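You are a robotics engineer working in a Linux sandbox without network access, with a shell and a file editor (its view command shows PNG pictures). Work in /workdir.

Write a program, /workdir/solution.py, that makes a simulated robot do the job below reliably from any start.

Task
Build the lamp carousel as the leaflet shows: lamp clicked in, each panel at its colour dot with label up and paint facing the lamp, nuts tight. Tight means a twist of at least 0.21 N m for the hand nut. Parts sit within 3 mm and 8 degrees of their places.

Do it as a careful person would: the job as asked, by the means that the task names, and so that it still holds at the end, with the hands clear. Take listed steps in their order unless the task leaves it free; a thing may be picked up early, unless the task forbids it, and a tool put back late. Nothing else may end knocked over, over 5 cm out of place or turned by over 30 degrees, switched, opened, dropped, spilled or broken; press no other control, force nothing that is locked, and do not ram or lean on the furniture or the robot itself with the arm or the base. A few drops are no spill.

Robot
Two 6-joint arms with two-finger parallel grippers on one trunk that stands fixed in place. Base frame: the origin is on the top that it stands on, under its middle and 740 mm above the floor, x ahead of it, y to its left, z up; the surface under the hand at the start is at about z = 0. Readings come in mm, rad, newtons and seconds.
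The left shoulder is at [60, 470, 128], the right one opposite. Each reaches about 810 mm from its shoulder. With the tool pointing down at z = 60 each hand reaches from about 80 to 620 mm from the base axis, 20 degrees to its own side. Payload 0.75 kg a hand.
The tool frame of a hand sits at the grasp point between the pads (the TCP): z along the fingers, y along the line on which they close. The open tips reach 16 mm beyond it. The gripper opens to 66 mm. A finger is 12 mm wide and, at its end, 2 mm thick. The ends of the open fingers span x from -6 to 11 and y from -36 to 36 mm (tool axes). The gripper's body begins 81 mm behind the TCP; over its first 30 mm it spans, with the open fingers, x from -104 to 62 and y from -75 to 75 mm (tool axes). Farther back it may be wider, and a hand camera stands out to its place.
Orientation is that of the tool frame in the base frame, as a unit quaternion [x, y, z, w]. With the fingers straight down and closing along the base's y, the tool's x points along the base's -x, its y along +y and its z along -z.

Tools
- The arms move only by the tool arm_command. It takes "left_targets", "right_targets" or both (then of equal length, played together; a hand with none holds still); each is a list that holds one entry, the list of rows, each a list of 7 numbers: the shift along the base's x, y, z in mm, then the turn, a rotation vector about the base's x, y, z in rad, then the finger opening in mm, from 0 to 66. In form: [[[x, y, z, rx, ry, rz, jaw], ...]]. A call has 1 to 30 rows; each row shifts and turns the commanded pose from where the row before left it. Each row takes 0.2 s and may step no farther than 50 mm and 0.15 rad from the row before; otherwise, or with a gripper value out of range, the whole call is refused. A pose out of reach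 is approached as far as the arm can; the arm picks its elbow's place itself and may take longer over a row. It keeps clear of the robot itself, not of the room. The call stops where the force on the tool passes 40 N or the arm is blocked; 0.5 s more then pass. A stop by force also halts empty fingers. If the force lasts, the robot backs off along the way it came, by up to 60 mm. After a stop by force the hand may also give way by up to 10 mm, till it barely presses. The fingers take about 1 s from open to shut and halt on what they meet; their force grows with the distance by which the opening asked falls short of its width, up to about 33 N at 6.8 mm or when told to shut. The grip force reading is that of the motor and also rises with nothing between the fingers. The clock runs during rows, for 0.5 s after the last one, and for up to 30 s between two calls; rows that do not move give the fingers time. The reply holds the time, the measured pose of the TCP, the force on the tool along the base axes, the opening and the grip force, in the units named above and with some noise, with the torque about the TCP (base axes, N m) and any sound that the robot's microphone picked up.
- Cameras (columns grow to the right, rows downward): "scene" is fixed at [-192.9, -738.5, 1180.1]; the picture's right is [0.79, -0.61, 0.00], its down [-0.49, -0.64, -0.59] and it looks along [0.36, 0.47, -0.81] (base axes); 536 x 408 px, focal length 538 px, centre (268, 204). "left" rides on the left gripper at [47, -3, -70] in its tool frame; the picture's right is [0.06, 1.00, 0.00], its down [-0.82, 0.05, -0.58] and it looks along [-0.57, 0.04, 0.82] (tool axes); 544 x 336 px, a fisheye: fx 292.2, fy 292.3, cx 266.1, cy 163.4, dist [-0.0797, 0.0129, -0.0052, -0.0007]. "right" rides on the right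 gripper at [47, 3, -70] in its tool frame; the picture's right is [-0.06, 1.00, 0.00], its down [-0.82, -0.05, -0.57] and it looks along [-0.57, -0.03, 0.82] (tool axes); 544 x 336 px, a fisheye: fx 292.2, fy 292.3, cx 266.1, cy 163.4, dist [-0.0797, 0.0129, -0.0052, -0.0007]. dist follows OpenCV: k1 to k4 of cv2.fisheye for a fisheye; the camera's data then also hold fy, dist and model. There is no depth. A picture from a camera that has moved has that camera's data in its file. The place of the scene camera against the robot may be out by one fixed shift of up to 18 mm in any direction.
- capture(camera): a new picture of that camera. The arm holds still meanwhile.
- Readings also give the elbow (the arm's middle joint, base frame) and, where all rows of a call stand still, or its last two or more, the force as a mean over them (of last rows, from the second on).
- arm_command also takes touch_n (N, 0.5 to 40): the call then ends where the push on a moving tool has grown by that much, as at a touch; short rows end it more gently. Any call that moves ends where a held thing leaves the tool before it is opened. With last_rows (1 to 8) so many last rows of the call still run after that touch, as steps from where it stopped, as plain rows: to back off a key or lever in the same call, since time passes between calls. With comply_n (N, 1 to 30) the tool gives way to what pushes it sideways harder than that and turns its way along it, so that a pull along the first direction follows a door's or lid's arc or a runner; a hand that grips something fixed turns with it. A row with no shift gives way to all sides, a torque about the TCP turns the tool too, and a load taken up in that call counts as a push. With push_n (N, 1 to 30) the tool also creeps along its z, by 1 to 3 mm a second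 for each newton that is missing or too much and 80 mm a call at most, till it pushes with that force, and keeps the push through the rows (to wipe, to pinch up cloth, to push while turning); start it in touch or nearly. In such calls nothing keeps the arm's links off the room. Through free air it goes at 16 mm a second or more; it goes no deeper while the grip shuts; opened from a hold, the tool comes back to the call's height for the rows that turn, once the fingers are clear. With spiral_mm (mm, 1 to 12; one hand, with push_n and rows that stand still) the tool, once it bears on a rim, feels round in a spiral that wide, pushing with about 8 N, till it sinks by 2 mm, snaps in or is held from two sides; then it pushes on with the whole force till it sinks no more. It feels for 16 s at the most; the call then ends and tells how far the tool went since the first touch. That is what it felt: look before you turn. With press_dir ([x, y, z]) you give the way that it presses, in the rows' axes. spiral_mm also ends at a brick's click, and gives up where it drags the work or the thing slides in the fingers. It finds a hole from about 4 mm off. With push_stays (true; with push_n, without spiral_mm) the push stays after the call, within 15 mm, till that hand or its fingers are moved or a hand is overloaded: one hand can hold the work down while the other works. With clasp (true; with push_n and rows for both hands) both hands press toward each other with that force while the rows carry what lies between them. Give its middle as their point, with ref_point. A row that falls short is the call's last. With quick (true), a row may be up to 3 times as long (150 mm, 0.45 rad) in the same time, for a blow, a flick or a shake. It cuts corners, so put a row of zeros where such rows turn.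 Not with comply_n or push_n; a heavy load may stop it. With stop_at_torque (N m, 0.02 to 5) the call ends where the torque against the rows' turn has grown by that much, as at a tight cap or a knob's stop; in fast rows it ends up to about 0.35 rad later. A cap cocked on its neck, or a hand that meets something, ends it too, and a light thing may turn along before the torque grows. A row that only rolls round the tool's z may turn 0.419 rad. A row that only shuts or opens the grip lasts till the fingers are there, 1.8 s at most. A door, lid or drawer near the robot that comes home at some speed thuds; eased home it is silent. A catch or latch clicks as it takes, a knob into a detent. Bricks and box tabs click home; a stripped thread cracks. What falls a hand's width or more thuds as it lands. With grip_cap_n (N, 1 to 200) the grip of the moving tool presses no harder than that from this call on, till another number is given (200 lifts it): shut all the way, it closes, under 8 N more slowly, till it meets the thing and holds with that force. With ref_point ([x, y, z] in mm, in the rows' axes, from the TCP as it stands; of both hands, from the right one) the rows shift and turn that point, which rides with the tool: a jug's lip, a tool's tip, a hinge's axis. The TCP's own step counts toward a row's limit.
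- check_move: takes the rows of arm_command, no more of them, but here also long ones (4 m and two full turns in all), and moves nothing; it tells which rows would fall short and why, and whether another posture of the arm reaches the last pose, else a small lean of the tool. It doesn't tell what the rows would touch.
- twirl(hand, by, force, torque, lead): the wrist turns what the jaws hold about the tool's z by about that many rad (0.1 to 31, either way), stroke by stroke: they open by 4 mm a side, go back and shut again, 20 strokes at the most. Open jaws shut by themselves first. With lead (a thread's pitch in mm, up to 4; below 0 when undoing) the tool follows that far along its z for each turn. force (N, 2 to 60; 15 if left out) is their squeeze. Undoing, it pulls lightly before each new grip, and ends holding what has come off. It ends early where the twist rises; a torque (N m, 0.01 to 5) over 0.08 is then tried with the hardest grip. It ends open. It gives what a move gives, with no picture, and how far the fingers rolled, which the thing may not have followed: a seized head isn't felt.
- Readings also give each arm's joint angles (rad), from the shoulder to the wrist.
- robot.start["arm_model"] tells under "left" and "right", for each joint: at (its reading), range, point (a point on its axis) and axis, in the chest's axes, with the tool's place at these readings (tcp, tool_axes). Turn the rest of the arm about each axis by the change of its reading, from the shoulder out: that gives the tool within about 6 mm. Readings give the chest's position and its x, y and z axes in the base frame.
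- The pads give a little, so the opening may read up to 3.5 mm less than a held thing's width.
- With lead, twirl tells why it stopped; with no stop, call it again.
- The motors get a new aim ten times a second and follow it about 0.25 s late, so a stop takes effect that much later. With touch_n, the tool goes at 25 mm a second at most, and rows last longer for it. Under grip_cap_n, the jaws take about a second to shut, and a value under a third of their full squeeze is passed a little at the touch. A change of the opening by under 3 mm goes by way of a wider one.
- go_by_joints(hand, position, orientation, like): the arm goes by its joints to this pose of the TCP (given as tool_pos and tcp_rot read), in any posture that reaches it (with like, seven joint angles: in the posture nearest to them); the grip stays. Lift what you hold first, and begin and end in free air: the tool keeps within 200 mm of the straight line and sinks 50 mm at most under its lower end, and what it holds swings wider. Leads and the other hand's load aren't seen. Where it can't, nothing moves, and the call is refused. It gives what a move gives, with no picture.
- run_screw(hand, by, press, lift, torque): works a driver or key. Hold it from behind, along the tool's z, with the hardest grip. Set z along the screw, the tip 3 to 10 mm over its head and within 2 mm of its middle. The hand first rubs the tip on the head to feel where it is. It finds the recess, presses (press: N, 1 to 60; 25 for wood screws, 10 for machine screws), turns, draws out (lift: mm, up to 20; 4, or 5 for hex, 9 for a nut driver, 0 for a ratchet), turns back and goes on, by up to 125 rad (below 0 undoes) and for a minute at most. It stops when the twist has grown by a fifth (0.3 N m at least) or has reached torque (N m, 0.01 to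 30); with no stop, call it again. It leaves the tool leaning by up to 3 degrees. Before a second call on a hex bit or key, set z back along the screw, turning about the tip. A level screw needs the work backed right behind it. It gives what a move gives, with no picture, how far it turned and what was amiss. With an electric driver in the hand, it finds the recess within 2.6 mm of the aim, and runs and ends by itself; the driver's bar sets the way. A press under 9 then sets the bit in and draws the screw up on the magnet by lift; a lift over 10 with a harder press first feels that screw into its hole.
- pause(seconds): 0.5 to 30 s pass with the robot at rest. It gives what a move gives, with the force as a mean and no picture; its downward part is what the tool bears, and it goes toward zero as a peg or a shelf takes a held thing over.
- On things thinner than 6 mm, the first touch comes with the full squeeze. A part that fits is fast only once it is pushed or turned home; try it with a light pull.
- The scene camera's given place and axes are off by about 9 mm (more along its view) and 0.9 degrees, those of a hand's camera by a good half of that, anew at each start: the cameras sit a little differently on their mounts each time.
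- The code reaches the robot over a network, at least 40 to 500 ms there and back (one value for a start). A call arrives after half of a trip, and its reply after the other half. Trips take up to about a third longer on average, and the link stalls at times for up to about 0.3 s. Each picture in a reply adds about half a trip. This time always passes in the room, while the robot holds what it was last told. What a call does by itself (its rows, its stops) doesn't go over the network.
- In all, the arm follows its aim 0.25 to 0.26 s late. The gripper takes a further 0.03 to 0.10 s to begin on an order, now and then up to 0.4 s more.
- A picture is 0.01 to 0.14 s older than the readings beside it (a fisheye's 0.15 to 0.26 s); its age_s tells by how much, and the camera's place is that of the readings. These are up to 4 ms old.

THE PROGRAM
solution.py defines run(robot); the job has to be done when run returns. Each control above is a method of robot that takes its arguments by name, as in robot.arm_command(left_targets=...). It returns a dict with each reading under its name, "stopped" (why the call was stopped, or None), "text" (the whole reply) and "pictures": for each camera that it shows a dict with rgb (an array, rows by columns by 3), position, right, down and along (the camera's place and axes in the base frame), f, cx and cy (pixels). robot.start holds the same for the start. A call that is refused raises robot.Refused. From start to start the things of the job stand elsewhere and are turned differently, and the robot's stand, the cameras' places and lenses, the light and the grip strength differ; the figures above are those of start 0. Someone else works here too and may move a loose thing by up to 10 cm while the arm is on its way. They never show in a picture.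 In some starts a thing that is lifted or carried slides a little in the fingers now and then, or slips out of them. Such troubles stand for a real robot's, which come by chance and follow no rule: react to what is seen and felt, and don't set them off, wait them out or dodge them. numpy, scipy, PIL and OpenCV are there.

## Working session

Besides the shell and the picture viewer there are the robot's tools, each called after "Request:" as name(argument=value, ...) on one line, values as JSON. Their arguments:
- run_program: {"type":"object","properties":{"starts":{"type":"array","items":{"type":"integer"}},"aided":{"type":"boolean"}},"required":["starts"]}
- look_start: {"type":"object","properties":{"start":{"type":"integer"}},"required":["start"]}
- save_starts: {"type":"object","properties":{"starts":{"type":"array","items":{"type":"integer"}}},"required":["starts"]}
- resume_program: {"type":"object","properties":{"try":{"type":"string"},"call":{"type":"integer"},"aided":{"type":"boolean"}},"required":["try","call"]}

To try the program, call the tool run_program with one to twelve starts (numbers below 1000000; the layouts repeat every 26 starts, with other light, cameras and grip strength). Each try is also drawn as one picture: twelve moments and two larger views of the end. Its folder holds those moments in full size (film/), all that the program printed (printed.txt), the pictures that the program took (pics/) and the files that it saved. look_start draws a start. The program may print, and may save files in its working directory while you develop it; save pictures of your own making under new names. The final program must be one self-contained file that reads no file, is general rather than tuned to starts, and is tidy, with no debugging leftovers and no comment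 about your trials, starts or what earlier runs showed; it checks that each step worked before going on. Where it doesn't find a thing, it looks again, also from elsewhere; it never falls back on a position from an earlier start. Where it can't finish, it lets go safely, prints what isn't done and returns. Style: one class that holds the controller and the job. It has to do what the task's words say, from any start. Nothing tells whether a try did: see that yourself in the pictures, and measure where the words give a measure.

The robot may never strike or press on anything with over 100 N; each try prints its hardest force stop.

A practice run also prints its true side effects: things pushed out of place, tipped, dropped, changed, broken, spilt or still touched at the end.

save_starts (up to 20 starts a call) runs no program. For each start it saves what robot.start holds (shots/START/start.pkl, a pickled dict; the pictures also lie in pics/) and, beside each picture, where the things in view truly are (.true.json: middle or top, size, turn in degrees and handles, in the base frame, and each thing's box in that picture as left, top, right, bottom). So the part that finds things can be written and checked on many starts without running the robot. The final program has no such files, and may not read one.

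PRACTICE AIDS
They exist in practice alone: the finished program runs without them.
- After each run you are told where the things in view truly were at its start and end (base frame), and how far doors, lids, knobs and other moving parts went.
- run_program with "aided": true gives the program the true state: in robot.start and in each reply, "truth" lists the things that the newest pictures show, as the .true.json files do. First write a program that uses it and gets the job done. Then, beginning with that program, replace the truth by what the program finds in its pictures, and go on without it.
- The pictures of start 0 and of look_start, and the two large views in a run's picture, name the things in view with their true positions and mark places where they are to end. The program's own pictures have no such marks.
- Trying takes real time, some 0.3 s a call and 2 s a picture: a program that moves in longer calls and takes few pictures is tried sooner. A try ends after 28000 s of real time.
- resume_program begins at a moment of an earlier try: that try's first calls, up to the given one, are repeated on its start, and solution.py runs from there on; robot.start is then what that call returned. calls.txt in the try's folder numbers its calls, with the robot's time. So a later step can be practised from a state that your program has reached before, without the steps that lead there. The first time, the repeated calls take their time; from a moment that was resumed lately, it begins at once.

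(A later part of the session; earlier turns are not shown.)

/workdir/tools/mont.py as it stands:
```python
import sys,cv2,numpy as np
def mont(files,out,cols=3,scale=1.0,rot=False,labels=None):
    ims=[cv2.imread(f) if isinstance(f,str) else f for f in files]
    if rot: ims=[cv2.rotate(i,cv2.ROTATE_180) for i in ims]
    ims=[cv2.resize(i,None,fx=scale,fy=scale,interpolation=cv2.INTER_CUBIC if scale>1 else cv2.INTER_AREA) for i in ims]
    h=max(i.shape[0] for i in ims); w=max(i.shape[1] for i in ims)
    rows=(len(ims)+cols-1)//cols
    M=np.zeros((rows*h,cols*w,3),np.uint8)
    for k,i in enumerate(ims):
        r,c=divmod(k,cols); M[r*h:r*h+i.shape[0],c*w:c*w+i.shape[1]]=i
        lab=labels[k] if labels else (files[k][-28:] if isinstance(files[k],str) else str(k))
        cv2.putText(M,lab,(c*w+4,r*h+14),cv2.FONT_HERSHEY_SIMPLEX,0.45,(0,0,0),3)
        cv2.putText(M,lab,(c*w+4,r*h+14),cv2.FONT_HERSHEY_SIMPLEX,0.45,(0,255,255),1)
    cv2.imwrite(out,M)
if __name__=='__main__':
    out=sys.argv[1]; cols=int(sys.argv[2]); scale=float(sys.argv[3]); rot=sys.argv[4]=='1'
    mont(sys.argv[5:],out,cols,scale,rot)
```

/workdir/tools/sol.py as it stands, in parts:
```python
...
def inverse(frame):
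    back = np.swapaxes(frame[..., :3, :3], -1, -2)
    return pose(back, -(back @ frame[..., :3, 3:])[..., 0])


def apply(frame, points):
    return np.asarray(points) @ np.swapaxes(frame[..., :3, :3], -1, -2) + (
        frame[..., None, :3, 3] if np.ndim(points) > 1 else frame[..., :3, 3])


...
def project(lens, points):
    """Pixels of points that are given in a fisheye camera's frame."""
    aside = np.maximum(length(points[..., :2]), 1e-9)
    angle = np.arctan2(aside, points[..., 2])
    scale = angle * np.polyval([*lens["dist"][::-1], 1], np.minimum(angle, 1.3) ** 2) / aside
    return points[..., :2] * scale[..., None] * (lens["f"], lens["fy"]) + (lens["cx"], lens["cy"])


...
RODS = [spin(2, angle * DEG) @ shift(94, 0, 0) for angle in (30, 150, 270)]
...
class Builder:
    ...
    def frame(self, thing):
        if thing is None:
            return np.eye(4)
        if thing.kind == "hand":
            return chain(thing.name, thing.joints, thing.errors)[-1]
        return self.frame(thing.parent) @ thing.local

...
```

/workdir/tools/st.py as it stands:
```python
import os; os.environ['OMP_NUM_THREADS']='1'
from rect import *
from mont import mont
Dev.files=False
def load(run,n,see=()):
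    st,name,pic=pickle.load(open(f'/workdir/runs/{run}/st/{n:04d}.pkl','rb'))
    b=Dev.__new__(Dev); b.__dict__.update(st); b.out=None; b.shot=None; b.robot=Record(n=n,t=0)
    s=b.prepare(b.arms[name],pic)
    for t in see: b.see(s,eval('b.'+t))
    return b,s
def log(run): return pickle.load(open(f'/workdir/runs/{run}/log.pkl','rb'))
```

```bash
cd /workdir/runs; grep -v " sees \|no view\|slide\|spot\|dots" 019_start43/dev.txt | sed -n '/=== nut/,$p' | cut -c1-420 | head -90
```

```text
[165 409s cpu108] === nut right merit 0.074 lean 12 relay
[166 418s cpu108] travel l [250. 370. 290.] q [-0.46 -0.45  1.8  -0.03  1.77  0.01] miss [0.8 1.2 0.7] [ 0.2  0.  -0.1] 
[167 419s cpu108] jaw r 44.0 -> 44.3 0.0
[168 424s cpu108] travel r [ 270. -194.   65.] q [ 1.    0.01  2.15 -0.16  0.83  0.88] miss [ 0.2 -0.7 -1.2] [0.2 0.2 0. ] 
[170 428s cpu109] travel r [ 270. -194.   65.] q [ 1.    0.01  2.15 -0.16  0.83  0.92] miss [ 0.6  0.2 -0.3] [ 0.   0.3 -0. ] 
[175 438s cpu109] jaw r 0.0 -> 26.8 20.7
[178 459s cpu119] travel r [ 60. 140.  34.] q [ 1.59  0.92  0.76 -0.04  1.25  0.37] miss [-1.   3.  -2.9] [-0.2 -0.2 -0.2] 
[180 462s cpu119] lower 9 [-1.17 -0.73  7.2  -0.44  0.24  0.58] [-0.2, 6.1, 0.6]
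[181 464s cpu119] lower 4 [-1.1  -0.69  3.55 -0.14 -0.04  0.71] [-0.2, 5.6, 3.9]
[182 466s cpu119] lower 0 [ 0.1   0.59  3.32  0.17 -0.32  0.73] [-0.3, -3.9, 0.7]
[183 468s cpu119] lower 0 [ 0.23  0.69  3.28  0.39 -0.35  0.77] [-0.3, 5.2, 5.3]
[184 470s cpu119] jaw r 36.0 -> 35.8 0.0
[186 472s cpu119] left [True] [ 1.5   1.32  0.   -0.    0.    0.09]
[186 472s cpu119] TRUE nut [([63.0, 144.0, 8.0], 180.0, 0)] est [ 60.1 142.    0. ]
[186 472s cpu120] === nut left merit 0.122 lean 4 final
[187 483s cpu121] travel r [ 250. -370.  290.] q [ 0.47 -0.47  1.81  0.04  1.78 -0.05] miss [-0.6 -1.4 -1.7] [ 0.2  0.1 -0.1] 
[188 485s cpu121] jaw l 44.0 -> 44.1 0.0
[189 492s cpu121] travel l [ 61. 145.  66.] q [-1.54 -0.    2.15 -0.06  0.91  0.42] miss [-0.2  0.8  0.4] [-0.1  0.1 -0.2] 
[195 504s cpu122] jaw l 0.0 -> 26.8 20.7
[198 515s cpu123] travel l [386.  40. 187.] q [-0.92  0.68  0.67 -0.01  1.71 -0.27] miss [ 0.4  2.4 -0.4] [-0.1  0.  -0.2] 
[200 524s cpu125] travel r [ 398. -122.  194.] q [ 0.48  0.21  1.64  0.96  1.13 -1.64] miss [-1.3  1.9 -0. ] [-0.3  0.  -0.2] 
[202 534s cpu127] travel r [228.   7. 271.] q [ 1.41  0.36  1.01 -0.45  1.52  1.1 ] miss [-1.9  0.8 -0.6] [-0.   0.1 -0. ] 
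[204 539s cpu128] travel l [385.  42. 182.] q [-0.92  0.55  0.93 -0.    1.49 -0.28] miss [0.7 1.1 0.3] [-0.2  0.  -0. ] 
[209 549s cpu129] travel l [385.  41. 182.] q [-0.91  0.64  0.77 -0.03  1.63 -0.26] miss [-1.1  1.   0.3] [-0.1 -0.1 -0.2] 
[214 558s cpu130] travel l [386.  40. 181.] q [-0.91  0.72  0.62 -0.05  1.75 -0.26] miss [-0.8 -1.  -0.5] [-0.2  0.2 -0. ] 
[224 578s cpu132] lower 0 [-0.33  1.36  3.05 -0.01 -0.54 -0.18] [5.3, -6.4, 3.6]
[225 580s cpu132] lower 0 [-0.36  1.26  3.03 -0.08 -0.29 -0.33] [4.5, -7.7, 2.8]
[226 580s cpu132] ON nut [ 80.5  45.6 150.6] tcp [384.9, 34.0, 174.4] F [4.5, -7.7, 2.8] T [0.17, -0.18, 0.05] w 26.9 q [-0.91  0.71  0.66 -0.05  1.72 -0.26] 
[227 580s cpu132] TRUE nut [([385.0, 37.0, 159.0], -106.0, 0)] est [384.   38.9 150.6]
[228 587s cpu132] ROLL -1.0 nut [ 72.2  43.6 151.2] tcp [376.8, 32.6, 174.8] F [-2.0, -0.9, 1.1] T [0.13, 0.1, -0.03] w 24.7 q [-0.92  0.71  0.67 -0.06  1.74 -1.25] 
[229 587s cpu132] TRUE nut [([386.0, 37.0, 159.0], -94.0, 0)] est [375.7  37.  151.2]
[230 594s cpu132] ROLL 2.5 nut [ 89.2  52.1 150.5] tcp [392.2, 40.1, 174.1] F [7.0, -6.3, 4.1] T [0.28, 0.29, 0.06] w 24.3 q [-0.9   0.7   0.68 -0.05  1.71  1.24] 
[231 594s cpu133] TRUE nut [([390.0, 36.0, 159.0], 126.0, 0)] est [392.8  45.3 150.5]
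[232 598s cpu133] PULL nut [ 89.3  52.2 150.5] tcp [392.4, 40.3, 174.1] F [-3.5, 4.5, -6.0] T [0.02, -0.06, 0.07] w 24.2 q [-0.89  0.7   0.68 -0.05  1.71  1.25] 
[233 598s cpu133] TRUE nut [([390.0, 36.0, 159.0], 125.0, 0)] est [392.9  45.5 150.5]
[234 602s cpu133] BACK nut [ 89.4  52.2 150.5] tcp [392.5, 40.4, 174.1] F [2.2, -4.3, 1.9] T [0.04, 0.09, 0.07] w 24.2 q [-0.89  0.7   0.7  -0.05  1.7   1.26] 
[235 602s cpu133] TRUE nut [([390.0, 36.0, 159.0], 125.0, 0)] est [393.   45.5 150.5]
[236 624s cpu133] EVENT (236, None, 'the grip shut on nothing')
[236 624s cpu133] TWIRL nut [ 91.4  48.6 161.1] tcp [394.3, 38.0, 184.7] F [-1.2, 1.6, -1.2] T [-0.03, 0.04, -0.03] w 0.0 q [-0.89  0.73  0.6  -0.05  1.76  2.72] ['time_s: 623.6', 'fingers rolled: 1.047', 'strokes: 1', 'stopped: the grip shut on nothing']
[237 624s cpu134] TRUE nut [([389.0, 36.0, 159.0], 87.0, 0)] est [395.   41.9 161.1]
[238 627s cpu134] jaw l 36.0 -> 36.1 0.1
[239 629s cpu134] MISHAP the left arm stopped: out of reach
[241 637s cpu134] travel l [230. 430. 330.] q [-0.39 -0.5   1.71  0.15  1.97  1.23] miss [0.8 0.8 1.1] [0. 0. 0.] 
[243 644s cpu134] travel l [120. 300. 330.] q [-1.15 -0.49  1.69 -0.09  1.97 -0.84] miss [-0.5 -0.4  0.6] [-0.  -0.1  0.2] 
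[245 649s cpu134] travel l [300. 180. 330.] q [-0.87  0.13  1.06 -0.03  1.93  0.33] miss [-0.1  1.6  1.6] [ 0.1  0.1 -0.1] 
[247 656s cpu135] travel l [330. 260. 330.] q [-0.75 -0.04  1.28  0.14  1.82  1.9 ] miss [-0.   0.6  0.5] [-0.1 -0.2 -0.2] 
[249 664s cpu135] travel l [250. 370. 290.] q [-0.47 -0.45  1.8  -0.03  1.77  0.01] miss [0.7 0.9 0.8] [ 0.1 -0.1  0. ] 
[250 670s cpu135] travel r [ 230. -430.  330.] q [ 0.41 -0.53  1.72 -0.14  1.99 -1.25] miss [-0.5 -2.3 -1.3] [0.3 0.2 0.1] 
[252 676s cpu136] travel r [ 120. -300.  330.] q [ 1.17 -0.49  1.68  0.11  1.98  0.84] miss [-1.1  2.  -2.9] [0.1 0.1 0.1] 
[254 682s cpu136] travel r [ 300. -180.  330.] q [ 0.87  0.11  1.07  0.03  1.93 -0.37] miss [-0.1 -0.2 -1.4] [ 0.1  0.2 -0.2] 
[256 688s cpu136] travel r [ 330. -260.  330.] q [ 0.76 -0.07  1.31 -0.14  1.82 -1.94] miss [-0.6  0.2 -2.9] [ 0.3  0.4 -0.2] 
[258 697s cpu137] travel r [ 250. -370.  290.] q [ 0.48 -0.47  1.81  0.04  1.78 -0.05] miss [-1.1 -0.1 -2.1] [-0.   0.3 -0.2] 
[258 697s cpu137] again base [True, None, True, True, True, None, True, True]
[258 697s cpu138] again panel rack [True, True, True, True, True, None, None, None]
[258 697s cpu138] again lamp rack [None, None, True, None, True, True, True, True]
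[258 697s cpu139] again wide tube [None, True, True, True, None, True, None, True]
[258 697s cpu139] again narrow tube [True, True, True, None, True, True, True, True]
[258 697s cpu140] again lid [None, True, None, None, True, True, None, True]
[258 697s cpu140] again nut [None, None, None, None, True, True, None, True]
[258 697s cpu140] again nut [None, None, None, None, None, True, None, None]
[258 697s cpu141] again nut [True, None, True, True, None, None, True, None]
[258 697s cpu141] === nut left merit 0.083 lean 4 final
[259 703s cpu141] jaw l 44.0 -> 43.9 0.1
[260 708s cpu141] travel l [385.  41. 212.] q [-0.93  0.69  0.58 -0.01  1.79 -0.34] miss [ 3.  -2.3  1.5] [-0.   0.  -0.2] 
[262 712s cpu142] travel l [389.  39. 212.] q [-0.92  0.75  0.48 -0.02  1.84 -0.3 ] miss [ 0.9 -0.5  0.4] [ 0.   0.2 -0.3] 
[267 722s cpu142] jaw l 0.0 -> 26.9 21.5
[271 730s cpu143] travel l [390.  38. 187.] q [-0.92  0.73  0.63 -0.02  1.73 -0.24] miss [-0.8 -0.5 13. ] [-0.1  1.5 -0. ] 
[273 739s cpu145] travel r [ 426. -136.  189.] q [ 0.47  0.4   1.29  0.74  1.43 -1.66] miss [-2.9 -1.5 -2.1] [ 0.1  0.2 -0.5] 
[275 746s cpu147] travel r [ 392. -121.  192.] q [ 0.57  0.16  1.63  0.7   1.03 -1.3 ] miss [-1.8 -2.  -1.4] [-0.1  0.1 -0.5] 
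[277 750s cpu148] travel l [392.  38. 189.] q [-0.92  0.7   0.69 -0.01  1.68 -0.25] miss [ 4.2 -1.2 13.9] [-0.3  2.1  0.2] 
[282 760s cpu149] travel l [392.  37. 189.] q [-0.92  0.7   0.68 -0.01  1.68 -0.25] miss [ 1.4 -1.6 13.9] [0.1 1.7 0.1] 
[287 771s cpu151] travel l [392.  37. 189.] q [-0.93  0.68  0.71  0.    1.65 -0.25] miss [ 3.1  0.2 13.5] [0.1 1.8 0. ] 
[296 788s cpu153] EVENT (296, None, 'stopped in row 1 (left hand): the held thing left the tool; the commanded pose is now the measured one')
[296 788s cpu153] MISHAP the left arm stopped: stopped in row 1 (left hand): the held thing left the tool; the commanded pose is now the measured one
[297 790s cpu153] jaw l 44.0 -> 44.2 0.0
[298 792s cpu153] MISHAP the left arm stopped: out of reach
[300 800s cpu153] travel l [230. 430. 330.] q [-0.41 -0.51  1.72  0.15  1.97  1.21] miss [-0.9 -2.3  1.4] [-0.2 -0.1 -0.2] 
[302 806s cpu154] travel l [120. 300. 330.] q [-1.15 -0.49  1.69 -0.09  1.98 -0.84] miss [-0.1 -0.2 -0.9] [-0.  -0.   0.2] 
[304 812s cpu154] travel l [300. 180. 330.] q [-0.87  0.13  1.06 -0.03  1.93  0.33] miss [0.6 2.7 0.6] [ 0.1  0.  -0.1] 
[306 818s cpu154] travel l [330. 260. 330.] q [-0.75 -0.05  1.29  0.14  1.82  1.9 ] miss [-0.9 -1.9 -1.6] [-0.4  0.   0.1] 
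[308 826s cpu155] travel l [250. 370. 290.] q [-0.47 -0.45  1.81 -0.03  1.76  0.02] miss [0.8 1.4 1. ] [ 0.1 -0.2  0. ] 
[309 831s cpu155] travel r [ 230. -430.  330.] q [ 0.4  -0.53  1.73 -0.14  1.98 -1.26] miss [-1.3 -3.5  2.5] [-0.1  0.  -0.4] 
[311 837s cpu155] travel r [ 120. -300.  330.] q [ 1.15 -0.49  1.7   0.11  1.97  0.81] miss [-5.   0.2  0.9] [ 0.1  0.3 -0.1] 
[313 842s cpu155] travel r [ 300. -180.  330.] q [ 0.87  0.12  1.09  0.04  1.92 -0.38] miss [-1.7 -2.7  3.7] [-0.1  0.3 -0.2] 
[315 849s cpu156] travel r [ 330. -260.  330.] q [ 0.75 -0.06  1.31 -0.14  1.82 -1.93] miss [ 1.5 -1.3  0.5] [-0.2  0.3  0.2] 
[317 857s cpu156] travel r [ 250. -370.  290.] q [ 0.47 -0.47  1.82  0.04  1.77 -0.05] miss [-2.2 -0.6  1.7] [-0.4  0.   0. ] 
[317 857s cpu157] again base [True, None, True, True, True, None, True, True]
[317 857s cpu157] again panel rack [True, True, True, True, True, None, None, None]
[317 857s cpu157] again lamp rack [None, None, True, None, True, True, True, True]
[317 857s cpu158] again wide tube [True, True, True, True, None, True, None, True]
```

```bash
cd /workdir; dmesg 2>&1 | grep -i "killed\|oom" | tail -5; cat runs/019_start26/printed.txt | tail -3; cat > tmp/a.py <<'E'
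import sys; sys.path.insert(0,'/workdir/tools')
from st import *
L={l[0]:l for l in log('019_start43')}
for n in range(222,240):
    _,name,k,r=L[n]
    if name=='capture': continue
    rows=np.array(k.get('left_targets',[[[0]*7]])[0])
    print(n,name,rows[:,:6].sum(0).round(2),r['left_tool_pos'],np.array(r['left_joint angles']).round(3).tolist(),r['left_contact_force'],r['left_torque'],r['left_width'],r['left_gripper_force'],[x for x in r if 'reach' in x])
print(L[236][3]['text'][-900:])
ims=[]
for n in (227,229,231,235,237):
    b,s=load('019_start43',n); nut=b.left.held
    c=project(s.lens,apply(inverse(b.frame(s.arm.camera)),apply(b.frame(b.base)@RODS[0],160*Z))).astype(int)
    im=s.lens['rgb'][:,:,::-1]; im=np.pad(im,((80,80),(80,80),(0,0)))[c[1]+20:c[1]+140,c[0]+30:c[0]+130]
    ims.append((255*(im/255)**0.6).astype(np.uint8))
mont(ims,'/workdir/tmp/m.png',5,3.2,True)
E
python3 tmp/a.py
```

```text
222 arm_command [2.62 5.62 2.87 0.   0.   0.  ] [385.4, 35.0, 177.8] [0.911, 0.724, 0.0, 0.63, 0.051, 1.752, 0.262] [4.7, -6.1, 2.5] [0.06, 0.0, 0.07] 26.8 21.1 []
223 arm_command [ 2.01 -2.25 -2.74  0.    0.    0.  ] [386.0, 35.1, 180.4] [0.909, 0.723, 0.0, 0.625, 0.051, 1.756, 0.26] [-1.3, 2.2, -0.9] [0.05, 0.02, 0.03] 26.8 20.5 []
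224 arm_command [-5.71 -1.12 -2.03  0.    0.    0.  ] [384.9, 33.9, 174.4] [0.913, 0.717, 0.0, 0.654, 0.052, 1.733, 0.26] [5.3, -6.4, 3.6] [0.09, 0.03, 0.01] 26.9 21.1 []
225 arm_command [ 4.2   3.02 -0.52  0.    0.    0.  ] [384.9, 34.0, 174.4] [0.913, 0.712, 0.0, 0.665, 0.051, 1.724, 0.258] [4.5, -7.7, 2.8] [0.17, -0.18, 0.05] 26.9 20.9 []
228 arm_command [ 0.    0.    0.   -0.01  0.09  1.  ] [376.8, 32.6, 174.8] [0.922, 0.709, 0.0, 0.672, 0.061, 1.737, 1.246] [-2.0, -0.9, 1.1] [0.13, 0.1, -0.03] 24.7 20.9 []
230 arm_command [ 0.   -0.    0.    0.01 -0.23 -2.49] [392.2, 40.1, 174.1] [0.895, 0.705, 0.0, 0.679, 0.049, 1.714, -1.237] [7.0, -6.3, 4.1] [0.28, 0.29, 0.06] 24.3 20.9 []
232 arm_command [ 8.13  2.78 -3.1   0.    0.    0.  ] [392.4, 40.3, 174.1] [0.894, 0.703, 0.0, 0.684, 0.052, 1.71, -1.255] [-3.5, 4.5, -6.0] [0.02, -0.06, 0.07] 24.2 20.7 []
234 arm_command [-1.42  2.15 -1.96  0.    0.    0.  ] [392.5, 40.4, 174.1] [0.892, 0.696, 0.0, 0.695, 0.054, 1.702, -1.257] [2.2, -4.3, 1.9] [0.04, 0.09, 0.07] 24.2 21.2 []
236 twirl [0 0 0 0 0 0] [394.3, 38.0, 184.7] [0.894, 0.726, 0.0, 0.604, 0.051, 1.756, -2.717] [-1.2, 1.6, -1.2] [-0.03, 0.04, -0.03] 0.0 11.3 []
238 arm_command [0. 0. 0. 0. 0. 0.] [394.1, 37.5, 184.9] [0.894, 0.728, 0.0, 0.604, 0.054, 1.754, -2.717] [2.4, -1.2, 0.8] [0.03, -0.02, 0.03] 36.1 0.1 []
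239 arm_command [ 4.83 -1.57 40.44  0.    0.    0.  ] [394.7, 38.5, 212.9] [0.892, 0.84, 0.0, 0.291, 0.058, 1.953, -2.716] [-2.9, 2.6, -0.4] [0.01, -0.06, -0.02] 36.1 0.1 ['left hand out of reach, approached as far as the arm can']
time_s: 623.6
left_tool_pos: [394.3, 38.0, 184.7]
left_tcp_rot: [0.971, -0.237, 0.006, 0.037]
left_contact_force: [-1.2, 1.6, -1.2]
left_mean force: [-1.07, 1.45, -1.1]
left_torque: [-0.03, 0.04, -0.03]
left_width: 0.0
left_gripper_force: 11.3
left_joint angles: [0.894, 0.726, 0.0, 0.604, 0.051, 1.756, -2.717]
left_elbow: [214.1, 281.8, 313.9]
right_tool_pos: [224.1, 13.2, 269.7]
right_tcp_rot: [-0.135, 0.958, 0.042, 0.251]
right_contact_force: [-0.2, -0.1, -0.3]
right_mean force: [0.0, -0.19, 0.04]
right_torque: [0.0, -0.02, 0.0]
right_width: 35.8
right_gripper_force: 0.0
right_joint angles: [1.417, 0.374, 0.0, 1.004, -0.457, 1.525, 1.101]
right_elbow: [85.1, -308.7, 388.5]
chest position: [-0.0, -0.1, 128.1]
chest axes: [[1.0, 0.0, 0.0], [0.0, 1.0, 0.0], [0.0, 0.0, 1.0]]
fingers rolled: 1.047
strokes: 1
stopped: the grip shut on nothing
```

View /workdir/tmp/m.png

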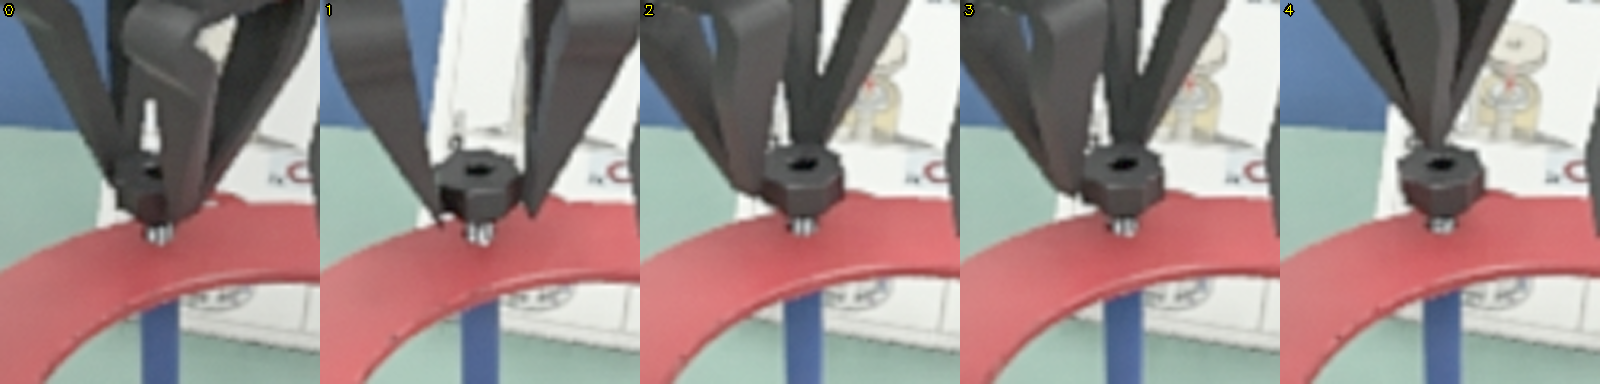

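```bash
cd /workdir; ls; ls src tools tmp; wc -l src/*; cat src/a_geom.py src/b_vision.py
```

```text
bak
pics
runs
shots
solution.py
src
start0
tmp
tools
src:
a_geom.py
b_vision.py
c_parts.py
d_core.py
e_hands.py
f_survey.py
g_job.py
x_dev.py

tmp:
a.py
ba.py
cols.pk
common.py
f0.txt
f1.txt
feas.py
fing.py
fr.pk
fr.py
fr2.py
fr3.py
fr4.py
fr5.py
fr6.py
fr7.py
j.py
job.py
m.png
m2.png
mk.sh
model.py
model2.py
poses.py
r6.py
sv.sh

tools:
basem.py
build.py
ed.py
ef.py
ev.py
exlib.py
geo.py
kin.py
layouts.py
mont.py
plot.py
rect.py
sol.py
st.py
summ.py
sv.py
  243 src/a_geom.py
  216 src/b_vision.py
  200 src/c_parts.py
  388 src/d_core.py
  234 src/e_hands.py
  209 src/f_survey.py
  124 src/g_job.py
  123 src/x_dev.py
 1737 total
"""Builds the lamp carousel with both arms, guided by the two hand cameras.

Every thing, each hand and each camera has a pose in one tree, and one Kalman filter holds the errors of all of them
together with the errors of the arms. Pictures correct the filter by matching the edges of known shapes. Lengths are
in mm, angles in rad, and a pose is a 4 x 4 matrix.
"""
from functools import lru_cache
from itertools import product
from types import SimpleNamespace as Record

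import cv2
import numpy as np
from scipy.sparse.csgraph import dijkstra
from scipy.spatial.transform import Rotation

X, Y, Z = np.eye(3)
DEG = np.pi / 180


# ---------------------------------------------------------------- poses

def pose(rotation=np.eye(3), place=(0, 0, 0)):
    rotation, place = np.asarray(rotation), np.asarray(place)
    out = np.zeros(np.broadcast_shapes(rotation.shape[:-2], place.shape[:-1]) + (4, 4))
    out[..., :3, :3], out[..., :3, 3], out[..., 3, 3] = rotation, place, 1
    return out


def shift(*place):
    return pose(place=np.stack(np.broadcast_arrays(*place), -1))


def spin(axis, angle):
    out = np.zeros(np.shape(angle) + (4, 4)) + np.eye(4)
    i, j = (axis + 1) % 3, (axis + 2) % 3
    out[..., i, i] = out[..., j, j] = np.cos(angle)
    out[..., j, i], out[..., i, j] = np.sin(angle), -np.sin(angle)
    return out


def inverse(frame):
    back = np.swapaxes(frame[..., :3, :3], -1, -2)
    return pose(back, -(back @ frame[..., :3, 3:])[..., 0])


def apply(frame, points):
    return np.asarray(points) @ np.swapaxes(frame[..., :3, :3], -1, -2) + (
        frame[..., None, :3, 3] if np.ndim(points) > 1 else frame[..., :3, 3])


def from_twist(twist):
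    return pose(Rotation.from_rotvec(twist[3:]).as_matrix(), twist[:3])


def to_twist(frame):
    return np.r_[frame[:3, 3], Rotation.from_matrix(frame[:3, :3]).as_rotvec()]


def adjoint(frame):
    """Carries a twist from the axes of a frame to those of its parent."""
    turn = frame[:3, :3]
    return np.block([[turn, np.cross(frame[:3, 3], turn.T).T], [np.zeros((3, 3)), turn]])


def spread(*sigmas):
    return np.diag(np.square(sigmas))


def length(vectors):
    return np.linalg.norm(vectors, axis=-1)


def unit(vectors):
    return vectors / np.maximum(length(vectors), 1e-9)[..., None]


def heading(vector):
    return np.arctan2(vector[..., 1], vector[..., 0])


def wrapped(angle, period=2 * np.pi):
    return (angle + period / 2) % period - period / 2


def tilt(frame):
    return np.arccos(np.clip(frame[2, 2], -1, 1))


def pointing(yaw, lean):
    """A tool that points down, leaning out towards yaw, with its camera on the side that it leans from."""
    return spin(2, yaw) @ spin(1, np.pi - lean)


# ---------------------------------------------------------------- the arms

SHOULDER = {"left": np.array([60, 470, 128.]), "right": np.array([60, -470, 128.])}
UPPER_ARM, FOREARM, WRIST_TO_TOOL = np.array([59.55, 0, 300]), np.array([0, 0, 300.]), 199.7
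JOINT_AXES = (2, 1, 1, 2, 1, 2)
JOINT_LOW = np.array([-2.9, -1.75, 0.3, -2.95, 0.3, -2.95])
JOINT_HIGH = np.array([2.9, 1.17, 2.95, 2.95, 2.13, 2.95])
# The errors of an arm: its stand, joint zeros, two links, and a rest that changes with the posture.
STAND, ZEROS, LINK2, LINK3, DRIFT = slice(0, 6), slice(6, 12), slice(12, 15), slice(15, 18), slice(18, 24)
ARM_SIGMA = np.repeat([3.2, 0.004, 0.005, 0.031, 2.0, 1.0, 0.7, 0.003], 3)
MOUNT_SIGMA = (3, 3, 5.5, 0.006, 0.006, 0.006)
MASSES = {3: 0.88, 4: 0.96, 7: 0.5}
SOFTNESS = np.array([0, 24, 24, 84, 54, 0]) * 1e-6
FRICTION = np.array([4.9, 4.0, 4.4, 0.9, 1.2, 4.8]) * 1e-3
LOAD_FRICTION = np.array([0, 11, 7.6, 32, 11, 0]) * 1e-6


def chain(side, joints, errors=np.zeros(24)):
    """The frames of an arm: its stand, its six joints and its tool."""
    angles = joints + errors[ZEROS]
    links = {2: UPPER_ARM + errors[LINK2], 3: FOREARM + errors[LINK3]}
    frames = [pose(place=SHOULDER[side]) @ from_twist(errors[STAND])]
    for k, axis in enumerate(JOINT_AXES):
        joint = spin(axis, angles[..., k])
        joint[..., :3, 3] = links.get(k, 0)
        frames.append(frames[-1] @ joint)
    return frames + [frames[-1] @ (shift(0, 0, WRIST_TO_TOOL) @ from_twist(errors[DRIFT]))]


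def joint_twists(frames):
    return np.array([np.r_[np.cross(f[:3, 3], f[:3, a]), f[:3, a]] for f, a in zip(frames[1:], JOINT_AXES)]).T


def solve_joints(side, tool):
    """The joint angles for a tool pose, and how much farther the arm could stretch."""
    wrist = tool[..., :3, 3] - WRIST_TO_TOOL * tool[..., :3, 2] - SHOULDER[side]
    upper, fore, knee = length(UPPER_ARM), length(FOREARM), np.arctan2(UPPER_ARM[0], UPPER_ARM[2])
    span, swing = length(wrist), heading(wrist)
    bend = np.arccos(np.clip((span ** 2 - upper ** 2 - fore ** 2) / (2 * upper * fore), -1, 1))
    lift = np.arctan2(length(wrist[..., :2]), wrist[..., 2]) - np.arctan2(fore * np.sin(bend), upper + fore * np.cos(bend))
    rest = spin(1, -lift - bend) @ spin(2, -swing) @ tool
    joints = (swing, lift - knee, bend + knee, heading(rest[..., :3, 2]), np.arccos(np.clip(rest[..., 2, 2], -1, 1)),
              np.arctan2(rest[..., 2, 1], -rest[..., 2, 0]))
    return np.stack(joints, -1), upper + fore - span


def trailing(side, joints):
    """How far the command has to lead each joint against the arm's weight, and by how much more against its friction."""
    frames, load = chain(side, joints), np.zeros(np.shape(joints))
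    for k, axis in enumerate(JOINT_AXES):
        for link, mass in MASSES.items():
            lever = frames[link][..., :3, 3] - frames[k + 1][..., :3, 3]
            load[..., k] += (link > k + 1) * mass * (np.cross(lever, Z) * frames[k + 1][..., :3, axis]).sum(-1)
    return SOFTNESS * load, FRICTION + LOAD_FRICTION * abs(load)


# ---------------------------------------------------------------- solids

def box(x, y, z):
    """A box between the given limits along each axis."""
    limits = np.array([x, y, z], float)
    return Record(frame=pose(place=limits.mean(1)), half=abs(np.diff(limits)[:, 0]) / 2, round=False)


def drum(radius, bottom, top):
    return Record(frame=shift(0, 0, (bottom + top) / 2), half=np.array([radius, radius, (top - bottom) / 2]), round=True)


def placed(frame, solids):
    return [Record(frame=frame @ solid.frame, half=solid.half, round=solid.round) for solid in solids]


def copies(frames, solid):
    return [placed(frame, [solid])[0] for frame in frames]


def distance_to(solid, points):
    near = abs((points - solid.frame[:3, 3]) @ solid.frame[:3, :3])
    if solid.round:
        near[:, 0], near[:, 1] = np.hypot(near[:, 0], near[:, 1]), -1e3
    near -= solid.half
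    return length(np.maximum(near, 0)) + np.minimum(near.max(1), 0)


def clearance(centres, radii, solids, enough=30):
    """For each set of balls, the least gap to the solids and to the table."""
    points = centres.reshape(-1, 3)
    reach = np.broadcast_to(radii, centres.shape[:-1]).ravel()
    gaps = np.minimum(points[:, 2] - reach, enough)
    low, high = (points - (reach + enough)[:, None]).T.copy(), (points + (reach + enough)[:, None]).T.copy()
    for solid in solids:
        middle, size = solid.frame[:3, 3], abs(solid.frame[:3, :3]) @ solid.half
        near = np.flatnonzero(low[2] < middle[2] + size[2])
        for k in (1, 0):
            near = near[(low[k, near] < middle[k] + size[k]) & (high[k, near] > middle[k] - size[k])]
        gaps[near] = np.minimum(gaps[near], distance_to(solid, points[near]) - reach[near])
    return gaps.reshape(centres.shape[:-1]).min(-1)


def hidden(eye, points, solids, grow=0.0):
    """Which of the points lie behind a solid, seen from the eye."""
    out = np.zeros(len(points), bool)
    end = 1 - (0.8 + 2 * max(grow, 0)) / length(points - eye)
    for solid in solids:
        start, rays = (eye - solid.frame[:3, 3]) @ solid.frame[:3, :3], (points - eye) @ solid.frame[:3, :3] + 1e-9
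        half = solid.half + grow
        enter, leave = np.sort([(-half - start) / rays, (half - start) / rays], 0)
        enter, leave = enter.max(1), leave.min(1)
        if solid.round:
            a, b = (rays[:, :2] ** 2).sum(1), rays[:, :2] @ start[:2]
            root = np.sqrt(np.maximum(b * b - a * (start[:2] @ start[:2] - half[0] ** 2), 0))
            enter, leave = np.maximum(enter, (-b - root) / a), np.minimum(leave, (-b + root) / a)
        out |= (enter < leave) & (leave > 0) & (enter < end)
    return out


def balls(solids, largest=18):
    """Rows of x, y, z and radius that fill the solids."""
    out = []
    for solid in solids:
        radius = min(solid.half.min(), solid.half[0] if solid.round and solid.half[0] < solid.half[2] else largest)
        room = solid.half - radius
        steps = [np.linspace(-r, r, 1 + int(np.ceil(2 * r / max(radius, 9)))) for r in room]
        points = np.array(list(product(*steps)))
        if solid.round:
            points[:, :2] *= np.minimum(1, room[0] / np.maximum(length(points[:, :2]), 1e-9))[:, None]
        out.append(np.c_[apply(solid.frame, points), np.full(len(points), radius)])
    return np.vstack(out)


def hand_solids(opening):
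    """The body of a gripper, in its tool frame."""
    wide = opening / 2 + 45
    return [box((-36, 34), (-wide, wide), (-84, -43)), box((-35, 35), (-80, 80), (-113, -79)),
            box((30, 66), (-22, 22), (-100, -60)), box((-117, -30), (-40, 40), (-157, -80)), drum(42, -245, -105)]


def finger_solids(opening):
    return [box((-2 - 0.37 * up, 8 + 0.25 * up), (side * opening / 2, side * (opening / 2 + 2 + 0.44 * up)), (16 - up, 31 - up))
            for side in (-1, 1) for up in (15, 30, 45, 60)]


def finger_balls(opening):
    """Points on the outside of the two wedge-shaped fingers."""
    out = []
    for side, up in product((-1, 1), (0, 5, 10, 16, 23, 31, 40, 50)):
        xs = np.linspace(-2 - 0.37 * up, 8 + 0.25 * up, 3 + up // 14)
        ys = np.linspace(0.1 * up, 2 + 0.44 * up, 2 + up // 20)
        out += [(x, side * (opening / 2 + y), 16 - up, 0) for x, y in product(xs, ys)]
    return np.array(out)


# ---------------------------------------------------------------- pictures

# A cue is a mix of red, green and blue that is higher on a thing than beside it. An edge names two, and either may show.
MIXES = {"light": (1 / 3, 1 / 3, 1 / 3), "dark": (-1 / 3, -1 / 3, -1 / 3), "warm": (0.7, 0, -0.7), "blue": (-0.5, -0.5, 1),
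         "red": (0.7, -0.7, 0), "not mat": (1, -2, 1), "glassy": (0, 0, 0), "vivid": (0, 0, 0), "dull": (0, 0, 0)}
CUES = list(MIXES)
EITHER = ("light", "dark")
# A tint is a colour against the mat's, in logarithms: lightness, red against green, blue against green.
MAT, GREY = np.array([136., 168., 146.]), np.array([0.18, 0.11])
TINTS = {"mat": ((-0.5, 0.15), (-0.05, 0.06), (-0.04, 0.03)), "black": ((-3, -0.45), (0.08, 0.25), (0.02, 0.18)),
         "white": ((-0.05, 1), (0.14, 0.3), (0, 0.16)), "glassy": ((-0.35, -0.08), (-0.08, 0.06), (0.07, 0.16)),
         "amber": ((-0.9, -0.2), (0.15, 0.6), (-0.9, -0.22)), "blue": ((-1.1, -0.35), (-0.4, -0.1), (0.45, 0.8)),
         "red": ((-0.6, 0), (0.8, 1.5), (0, 0.25))}
HUES = {"yellow": -78, "blue": 117, "orange": -44, "green": -147, "purple": 60, "red": -4}


def edge_points(points, along, outward, cue):
    """Rows of a point, the way of its edge, the way off the thing, and two cues."""
    cues = [CUES.index(name) for name in ((cue, cue) if isinstance(cue, str) else cue)]
    return np.hstack([np.broadcast_to(part, (len(points), np.shape(part)[-1])) for part in (points, along, outward, cues)])


def line(start, end, outward, cue, count, trim=0.06):
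    start, way = np.array(start, float), np.subtract(end, start)
    return edge_points(start + np.linspace(trim, 1 - trim, count)[:, None] * way, unit(way), np.array(outward), cue)


def rim(radius, height, cue, count, centre=(0, 0)):
    """A level circle with the thing inside it, or with a negative radius the edge of a hole."""
    outward = spin(2, np.arange(count) * 2 * np.pi / count)[:, :3, 0]
    return edge_points(np.r_[centre, height] + radius * outward, np.cross(Z, outward), outward, cue)


def facing(edges, eye):
    """Which of the edges have their outward side turned to the eye."""
    return ((eye - edges[:, :3]) * edges[:, 6:9]).sum(1) > 0


def flanks(eye, radius, bottom, top, cue, count):
    """The two sides of an upright cylinder's outline."""
    if length(eye[:2]) < 1.05 * radius:
        return np.zeros((0, 11))
    turn = np.arccos(radius / length(eye[:2]))
    ways = [spin(2, heading(eye) + side * turn)[:3, 0] for side in (-1, 1)]
    return np.vstack([line(radius * way + bottom * Z, radius * way + top * Z, way, cue, count) for way in ways])


def end_arc(eye, radius, height, up, cue, count):
    """The part of a cylinder's top (up = 1) or bottom (up = -1) rim that belongs to its outline."""
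    edges = rim(radius, height, cue, count)
    edges = edges[facing(edges, eye) != (up * (eye[2] - height) > 0)]
    edges[:, 6:9] += up * Z
    return edges


def drum_outline(eye, radius, bottom, top, cue, around, along):
    return np.vstack([flanks(eye, radius, bottom, top, cue, along), end_arc(eye, radius, top, 1, cue, around),
                      end_arc(eye, radius, bottom, -1, cue, around)])


def box_outline(eye, solid, cue, spacing, creases=False):
    local, axes, out = apply(inverse(solid.frame), eye), np.eye(3), []
    for k, a, b in product(range(3), (-1, 1), (-1, 1)):
        i, j = (k + 1) % 3, (k + 2) % 3
        if 0 < int(a * local[i] > solid.half[i]) + (b * local[j] > solid.half[j]) < 2 + creases:
            outward, along = a * axes[i] + b * axes[j], axes[k] * solid.half[k]
            middle, count = outward * solid.half, int(2 * solid.half[k] / spacing) + 2
            out.append(line(middle - along, middle + along, outward, cue, count, 0.6 / count))
    return moved(solid.frame, np.vstack(out + [np.zeros((0, 11))]))


def moved(frame, edges):
    turn = frame[:3, :3].T
    return np.hstack([apply(frame, edges[:, :3]), edges[:, 3:6] @ turn, edges[:, 6:9] @ turn, edges[:, 9:]])


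def project(lens, points):
    """Pixels of points that are given in a fisheye camera's frame."""
    aside = np.maximum(length(points[..., :2]), 1e-9)
    angle = np.arctan2(aside, points[..., 2])
    scale = angle * np.polyval([*lens["dist"][::-1], 1], np.minimum(angle, 1.3) ** 2) / aside
    return points[..., :2] * scale[..., None] * (lens["f"], lens["fy"]) + (lens["cx"], lens["cy"])


def mat_colour(rgb, otherwise):
    red, green, blue = rgb.transpose(2, 0, 1).astype(float)
    mat = rgb[(green > 1.12 * red) & (green < 1.45 * red) & (green > 1.02 * blue) & (green < 1.35 * blue) & (green > 80)]
    return np.median(mat, 0) if len(mat) > 4000 else otherwise


def tints_of(rgb):
    logs = np.log((rgb / MAT + 0.08) / 1.08)
    return np.stack([logs.mean(-1), logs[..., 0] - logs[..., 1], logs[..., 2] - logs[..., 1]], -1)


def likeness(tints, name):
    return np.exp(-(((tints - np.clip(tints, *np.transpose(TINTS[name]))) / (0.1, 0.04, 0.03)) ** 2).sum(-1)).astype(np.float32)


def nearest_hue(colour):
    return min(HUES, key=lambda name: abs(wrapped(heading(colour) - HUES[name] * DEG)))


def develop(picture, mat):
    """A picture, balanced on the mat's colour, with the planes of all cues and their slopes at two degrees of blur."""
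    rgb = cv2.GaussianBlur((picture["rgb"] * MAT / mat).astype(np.float32), (0, 0), 0.6)
    planes = np.tensordot(np.array(list(MIXES.values()), np.float32), rgb, (1, 2))
    planes[CUES.index("vivid")] = np.ptp(rgb, axis=2)
    planes[CUES.index("dull")] = -np.ptp(rgb, axis=2)
    planes[CUES.index("glassy")] = -6 * np.hypot(rgb[..., 0] - rgb[..., 1] + 25, rgb[..., 2] - rgb[..., 1] - 22)
    slopes = {}
    for blur in (2.2, 1.0):
        soft = [cv2.GaussianBlur(plane, (0, 0), blur) for plane in planes]
        slopes[blur] = np.array([cv2.Sobel(s, -1, 1, 0) + 1j * cv2.Sobel(s, -1, 0, 1) for s in soft], np.complex64) * (blur / 50)
    rows, columns = np.indices(rgb.shape[:2])
    free = np.hypot(columns - picture["cx"], rows - picture["cy"]) < 278
    free[:3] = free[-3:] = free[:, :3] = free[:, -3:] = False
    return Record(lens=picture, rgb=rgb, planes=planes, slopes=slopes, free=free)


def in_view(shot, pixels):
    height, width = shot.free.shape
    column, row = np.moveaxis(np.clip(np.round(pixels), 0, (width - 1, height - 1)).astype(int), -1, 0)
    return shot.free[row, column]


def edge_geometry(shot, edges, frame):
    """The pixels of edge points, their outward normals there, and how the pixels move with a twist of the thing."""
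    points = apply(frame, edges[:, :3])
    pixels = project(shot.lens, points)
    slope = np.stack([(project(shot.lens, points + 0.05 * axis) - pixels) / 0.05 for axis in frame[:3, :3].T], -1)
    along = unit((slope @ edges[:, 3:6, None])[..., 0])
    normals = along[:, ::-1] * (1, -1)
    normals *= np.where(((slope @ edges[:, 6:9, None])[..., 0] * normals).sum(1) < 0, -1, 1)[:, None]
    return pixels, normals, np.concatenate([slope, np.cross(edges[:, None, :3], slope)], 2)


def edge_offsets(shot, edges, pixels, normals, reach):
    """How far along its normal the best edge lies from each point, and how strong it is."""
    steps = np.arange(-reach - 1, reach + 1.1, 0.5)
    spots = pixels[:, None] + steps[:, None] * normals[:, None]
    height, width = shot.free.shape
    falls = []
    for cue in edges[:, 9:].T:
        profile = 0
        for aside in (-1, 0, 1):
            at = np.clip(spots + aside * normals[:, None, ::-1] * (1, -1), 0, (width - 1, height - 1))
            at[..., 1] += cue[:, None] * height
            profile += cv2.remap(shot.planes.reshape(-1, width), at.astype(np.float32), None, cv2.INTER_LINEAR) / 3
        falls.append(profile[:, :-2] - profile[:, 2:])
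    fall, steps = np.maximum(*falls), steps[1:-1]
    peaks = (fall[:, 1:-1] >= fall[:, 2:]) & (fall[:, 1:-1] > fall[:, :-2])
    worth = peaks * np.sqrt(np.maximum(fall[:, 1:-1], 0)) * np.exp(-0.5 * (steps[1:-1] / reach) ** 2)
    best, each = worth.argmax(1) + 1, np.arange(len(edges))
    before, peak, after = (fall[each, best + k] for k in (-1, 0, 1))
    offsets = steps[best] + np.clip(0.25 * (before - after) / np.minimum(before - 2 * peak + after, -1e-6), -0.5, 0.5)
    return offsets, np.clip((peak - 2.5) / 5, 0, 1) * (worth.max(1) > 0)


def rough_matches(shot, edges, frame, prior, rng):
    """A few likely twists of a thing, found by trying many that the prior allows."""
    edges = edges[np.unique(np.linspace(0, len(edges) - 1, 130).astype(int))]
    pixels, normals, slope = edge_geometry(shot, edges, frame)
    root = np.linalg.cholesky(prior)
    slope = (slope @ root).reshape(-1, 6)
    metric = slope.T @ slope / len(edges)
    spread = np.sqrt(np.trace(metric))
    if spread < 1:
        return [np.zeros(6)]
    height, width = shot.free.shape
    inward = -(normals[:, 0] - 1j * normals[:, 1])
    tries = rng.normal(size=(int(np.clip(25 * spread ** 2, 400, 5000)), 6)) * 1.3
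    stages = ((2.2, 3.0), (2.2, 2.0), (2.2, 1.2), (1.0, 0.8), (1.0, 0.5), (1.0, 0))
    for blur, step in stages[0 if spread > 4 else 2:]:
        spots = pixels + (tries @ slope.T).reshape(len(tries), -1, 2)
        column, row = np.moveaxis(np.clip(spots + 0.5, 0, (width - 1, height - 1)).astype(int), -1, 0)
        answer = np.maximum(*[(shot.slopes[blur][cue, row, column] * inward).real for cue in edges[:, 9:].T.astype(int)])
        score = 60 * (answer / (1 + abs(answer)) * shot.free[row, column]).mean(1) - 0.5 * (tries ** 2).sum(1)
        tries, kept = tries[np.argsort(-score)], []
        while len(tries) and len(kept) < (12 if step > 1 else 4):
            kept.append(tries[0])
            apart = tries - tries[0]
            tries = tries[(apart @ metric * apart).sum(1) > max(step, 1.3) ** 2]
        if step:
            jitter = np.linalg.cholesky(np.linalg.inv(metric / step ** 2 + 3 * np.eye(6)))
            tries = np.vstack([kept, np.repeat(kept, 600 // len(kept), 0) + rng.normal(size=(600 // len(kept) * len(kept), 6)) @ jitter.T * 0.7])
    return [root @ twist for twist in kept[:3]]


def edge_news(slope, normals, weight, offsets):
    """What offsets of edge points tell about a twist. Blur and light shift whole outlines, which is allowed for."""
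    angle = heading(normals)
    bias = np.c_[1.5 + 0 * angle, 0.25 * np.stack([wave(k * angle) for wave in (np.cos, np.sin) for k in (1, 2)], 1)]
    both = np.c_[(normals[:, None] @ slope)[:, 0], offsets, bias]
    sums = both.T @ (both * weight[:, None]) * min(1, 6 / np.sqrt(len(both))) / 0.35 ** 2
    taken = np.linalg.solve(sums[7:, 7:] + np.eye(5), sums[7:, :7])
    sums = sums[:7, :7] - sums[:7, 7:] @ taken
    return sums[:6, :6], sums[:6, 6], both[:, :7] - bias @ taken


def fine_match(shot, edges, frame, prior, twist, reaches):
    """The twist that lays the edges best on the picture, what the picture says about it, and the share that fits."""
    belief = np.linalg.inv(prior)
    for reach in reaches:
        pixels, normals, slope = edge_geometry(shot, edges, frame @ from_twist(twist))
        offsets, strength = edge_offsets(shot, edges, pixels, normals, reach)
        strength, miss = strength * in_view(shot, pixels), offsets
        for _ in range(3):
            news, pull, rest = edge_news(slope, normals, strength / (1 + (miss / (0.4 * reach)) ** 2) ** 2, offsets)
            step = np.linalg.solve(news + belief, pull - belief @ twist)
            miss = rest @ np.r_[-step, 1]
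        twist = twist + step
    fits, surprise = strength * np.exp(-(miss / 1.1) ** 4), twist @ belief @ twist
    return Record(twist=twist, news=news, fits=fits, share=fits.mean(), surprise=surprise, score=60 * fits.mean() - 0.5 * surprise)
```

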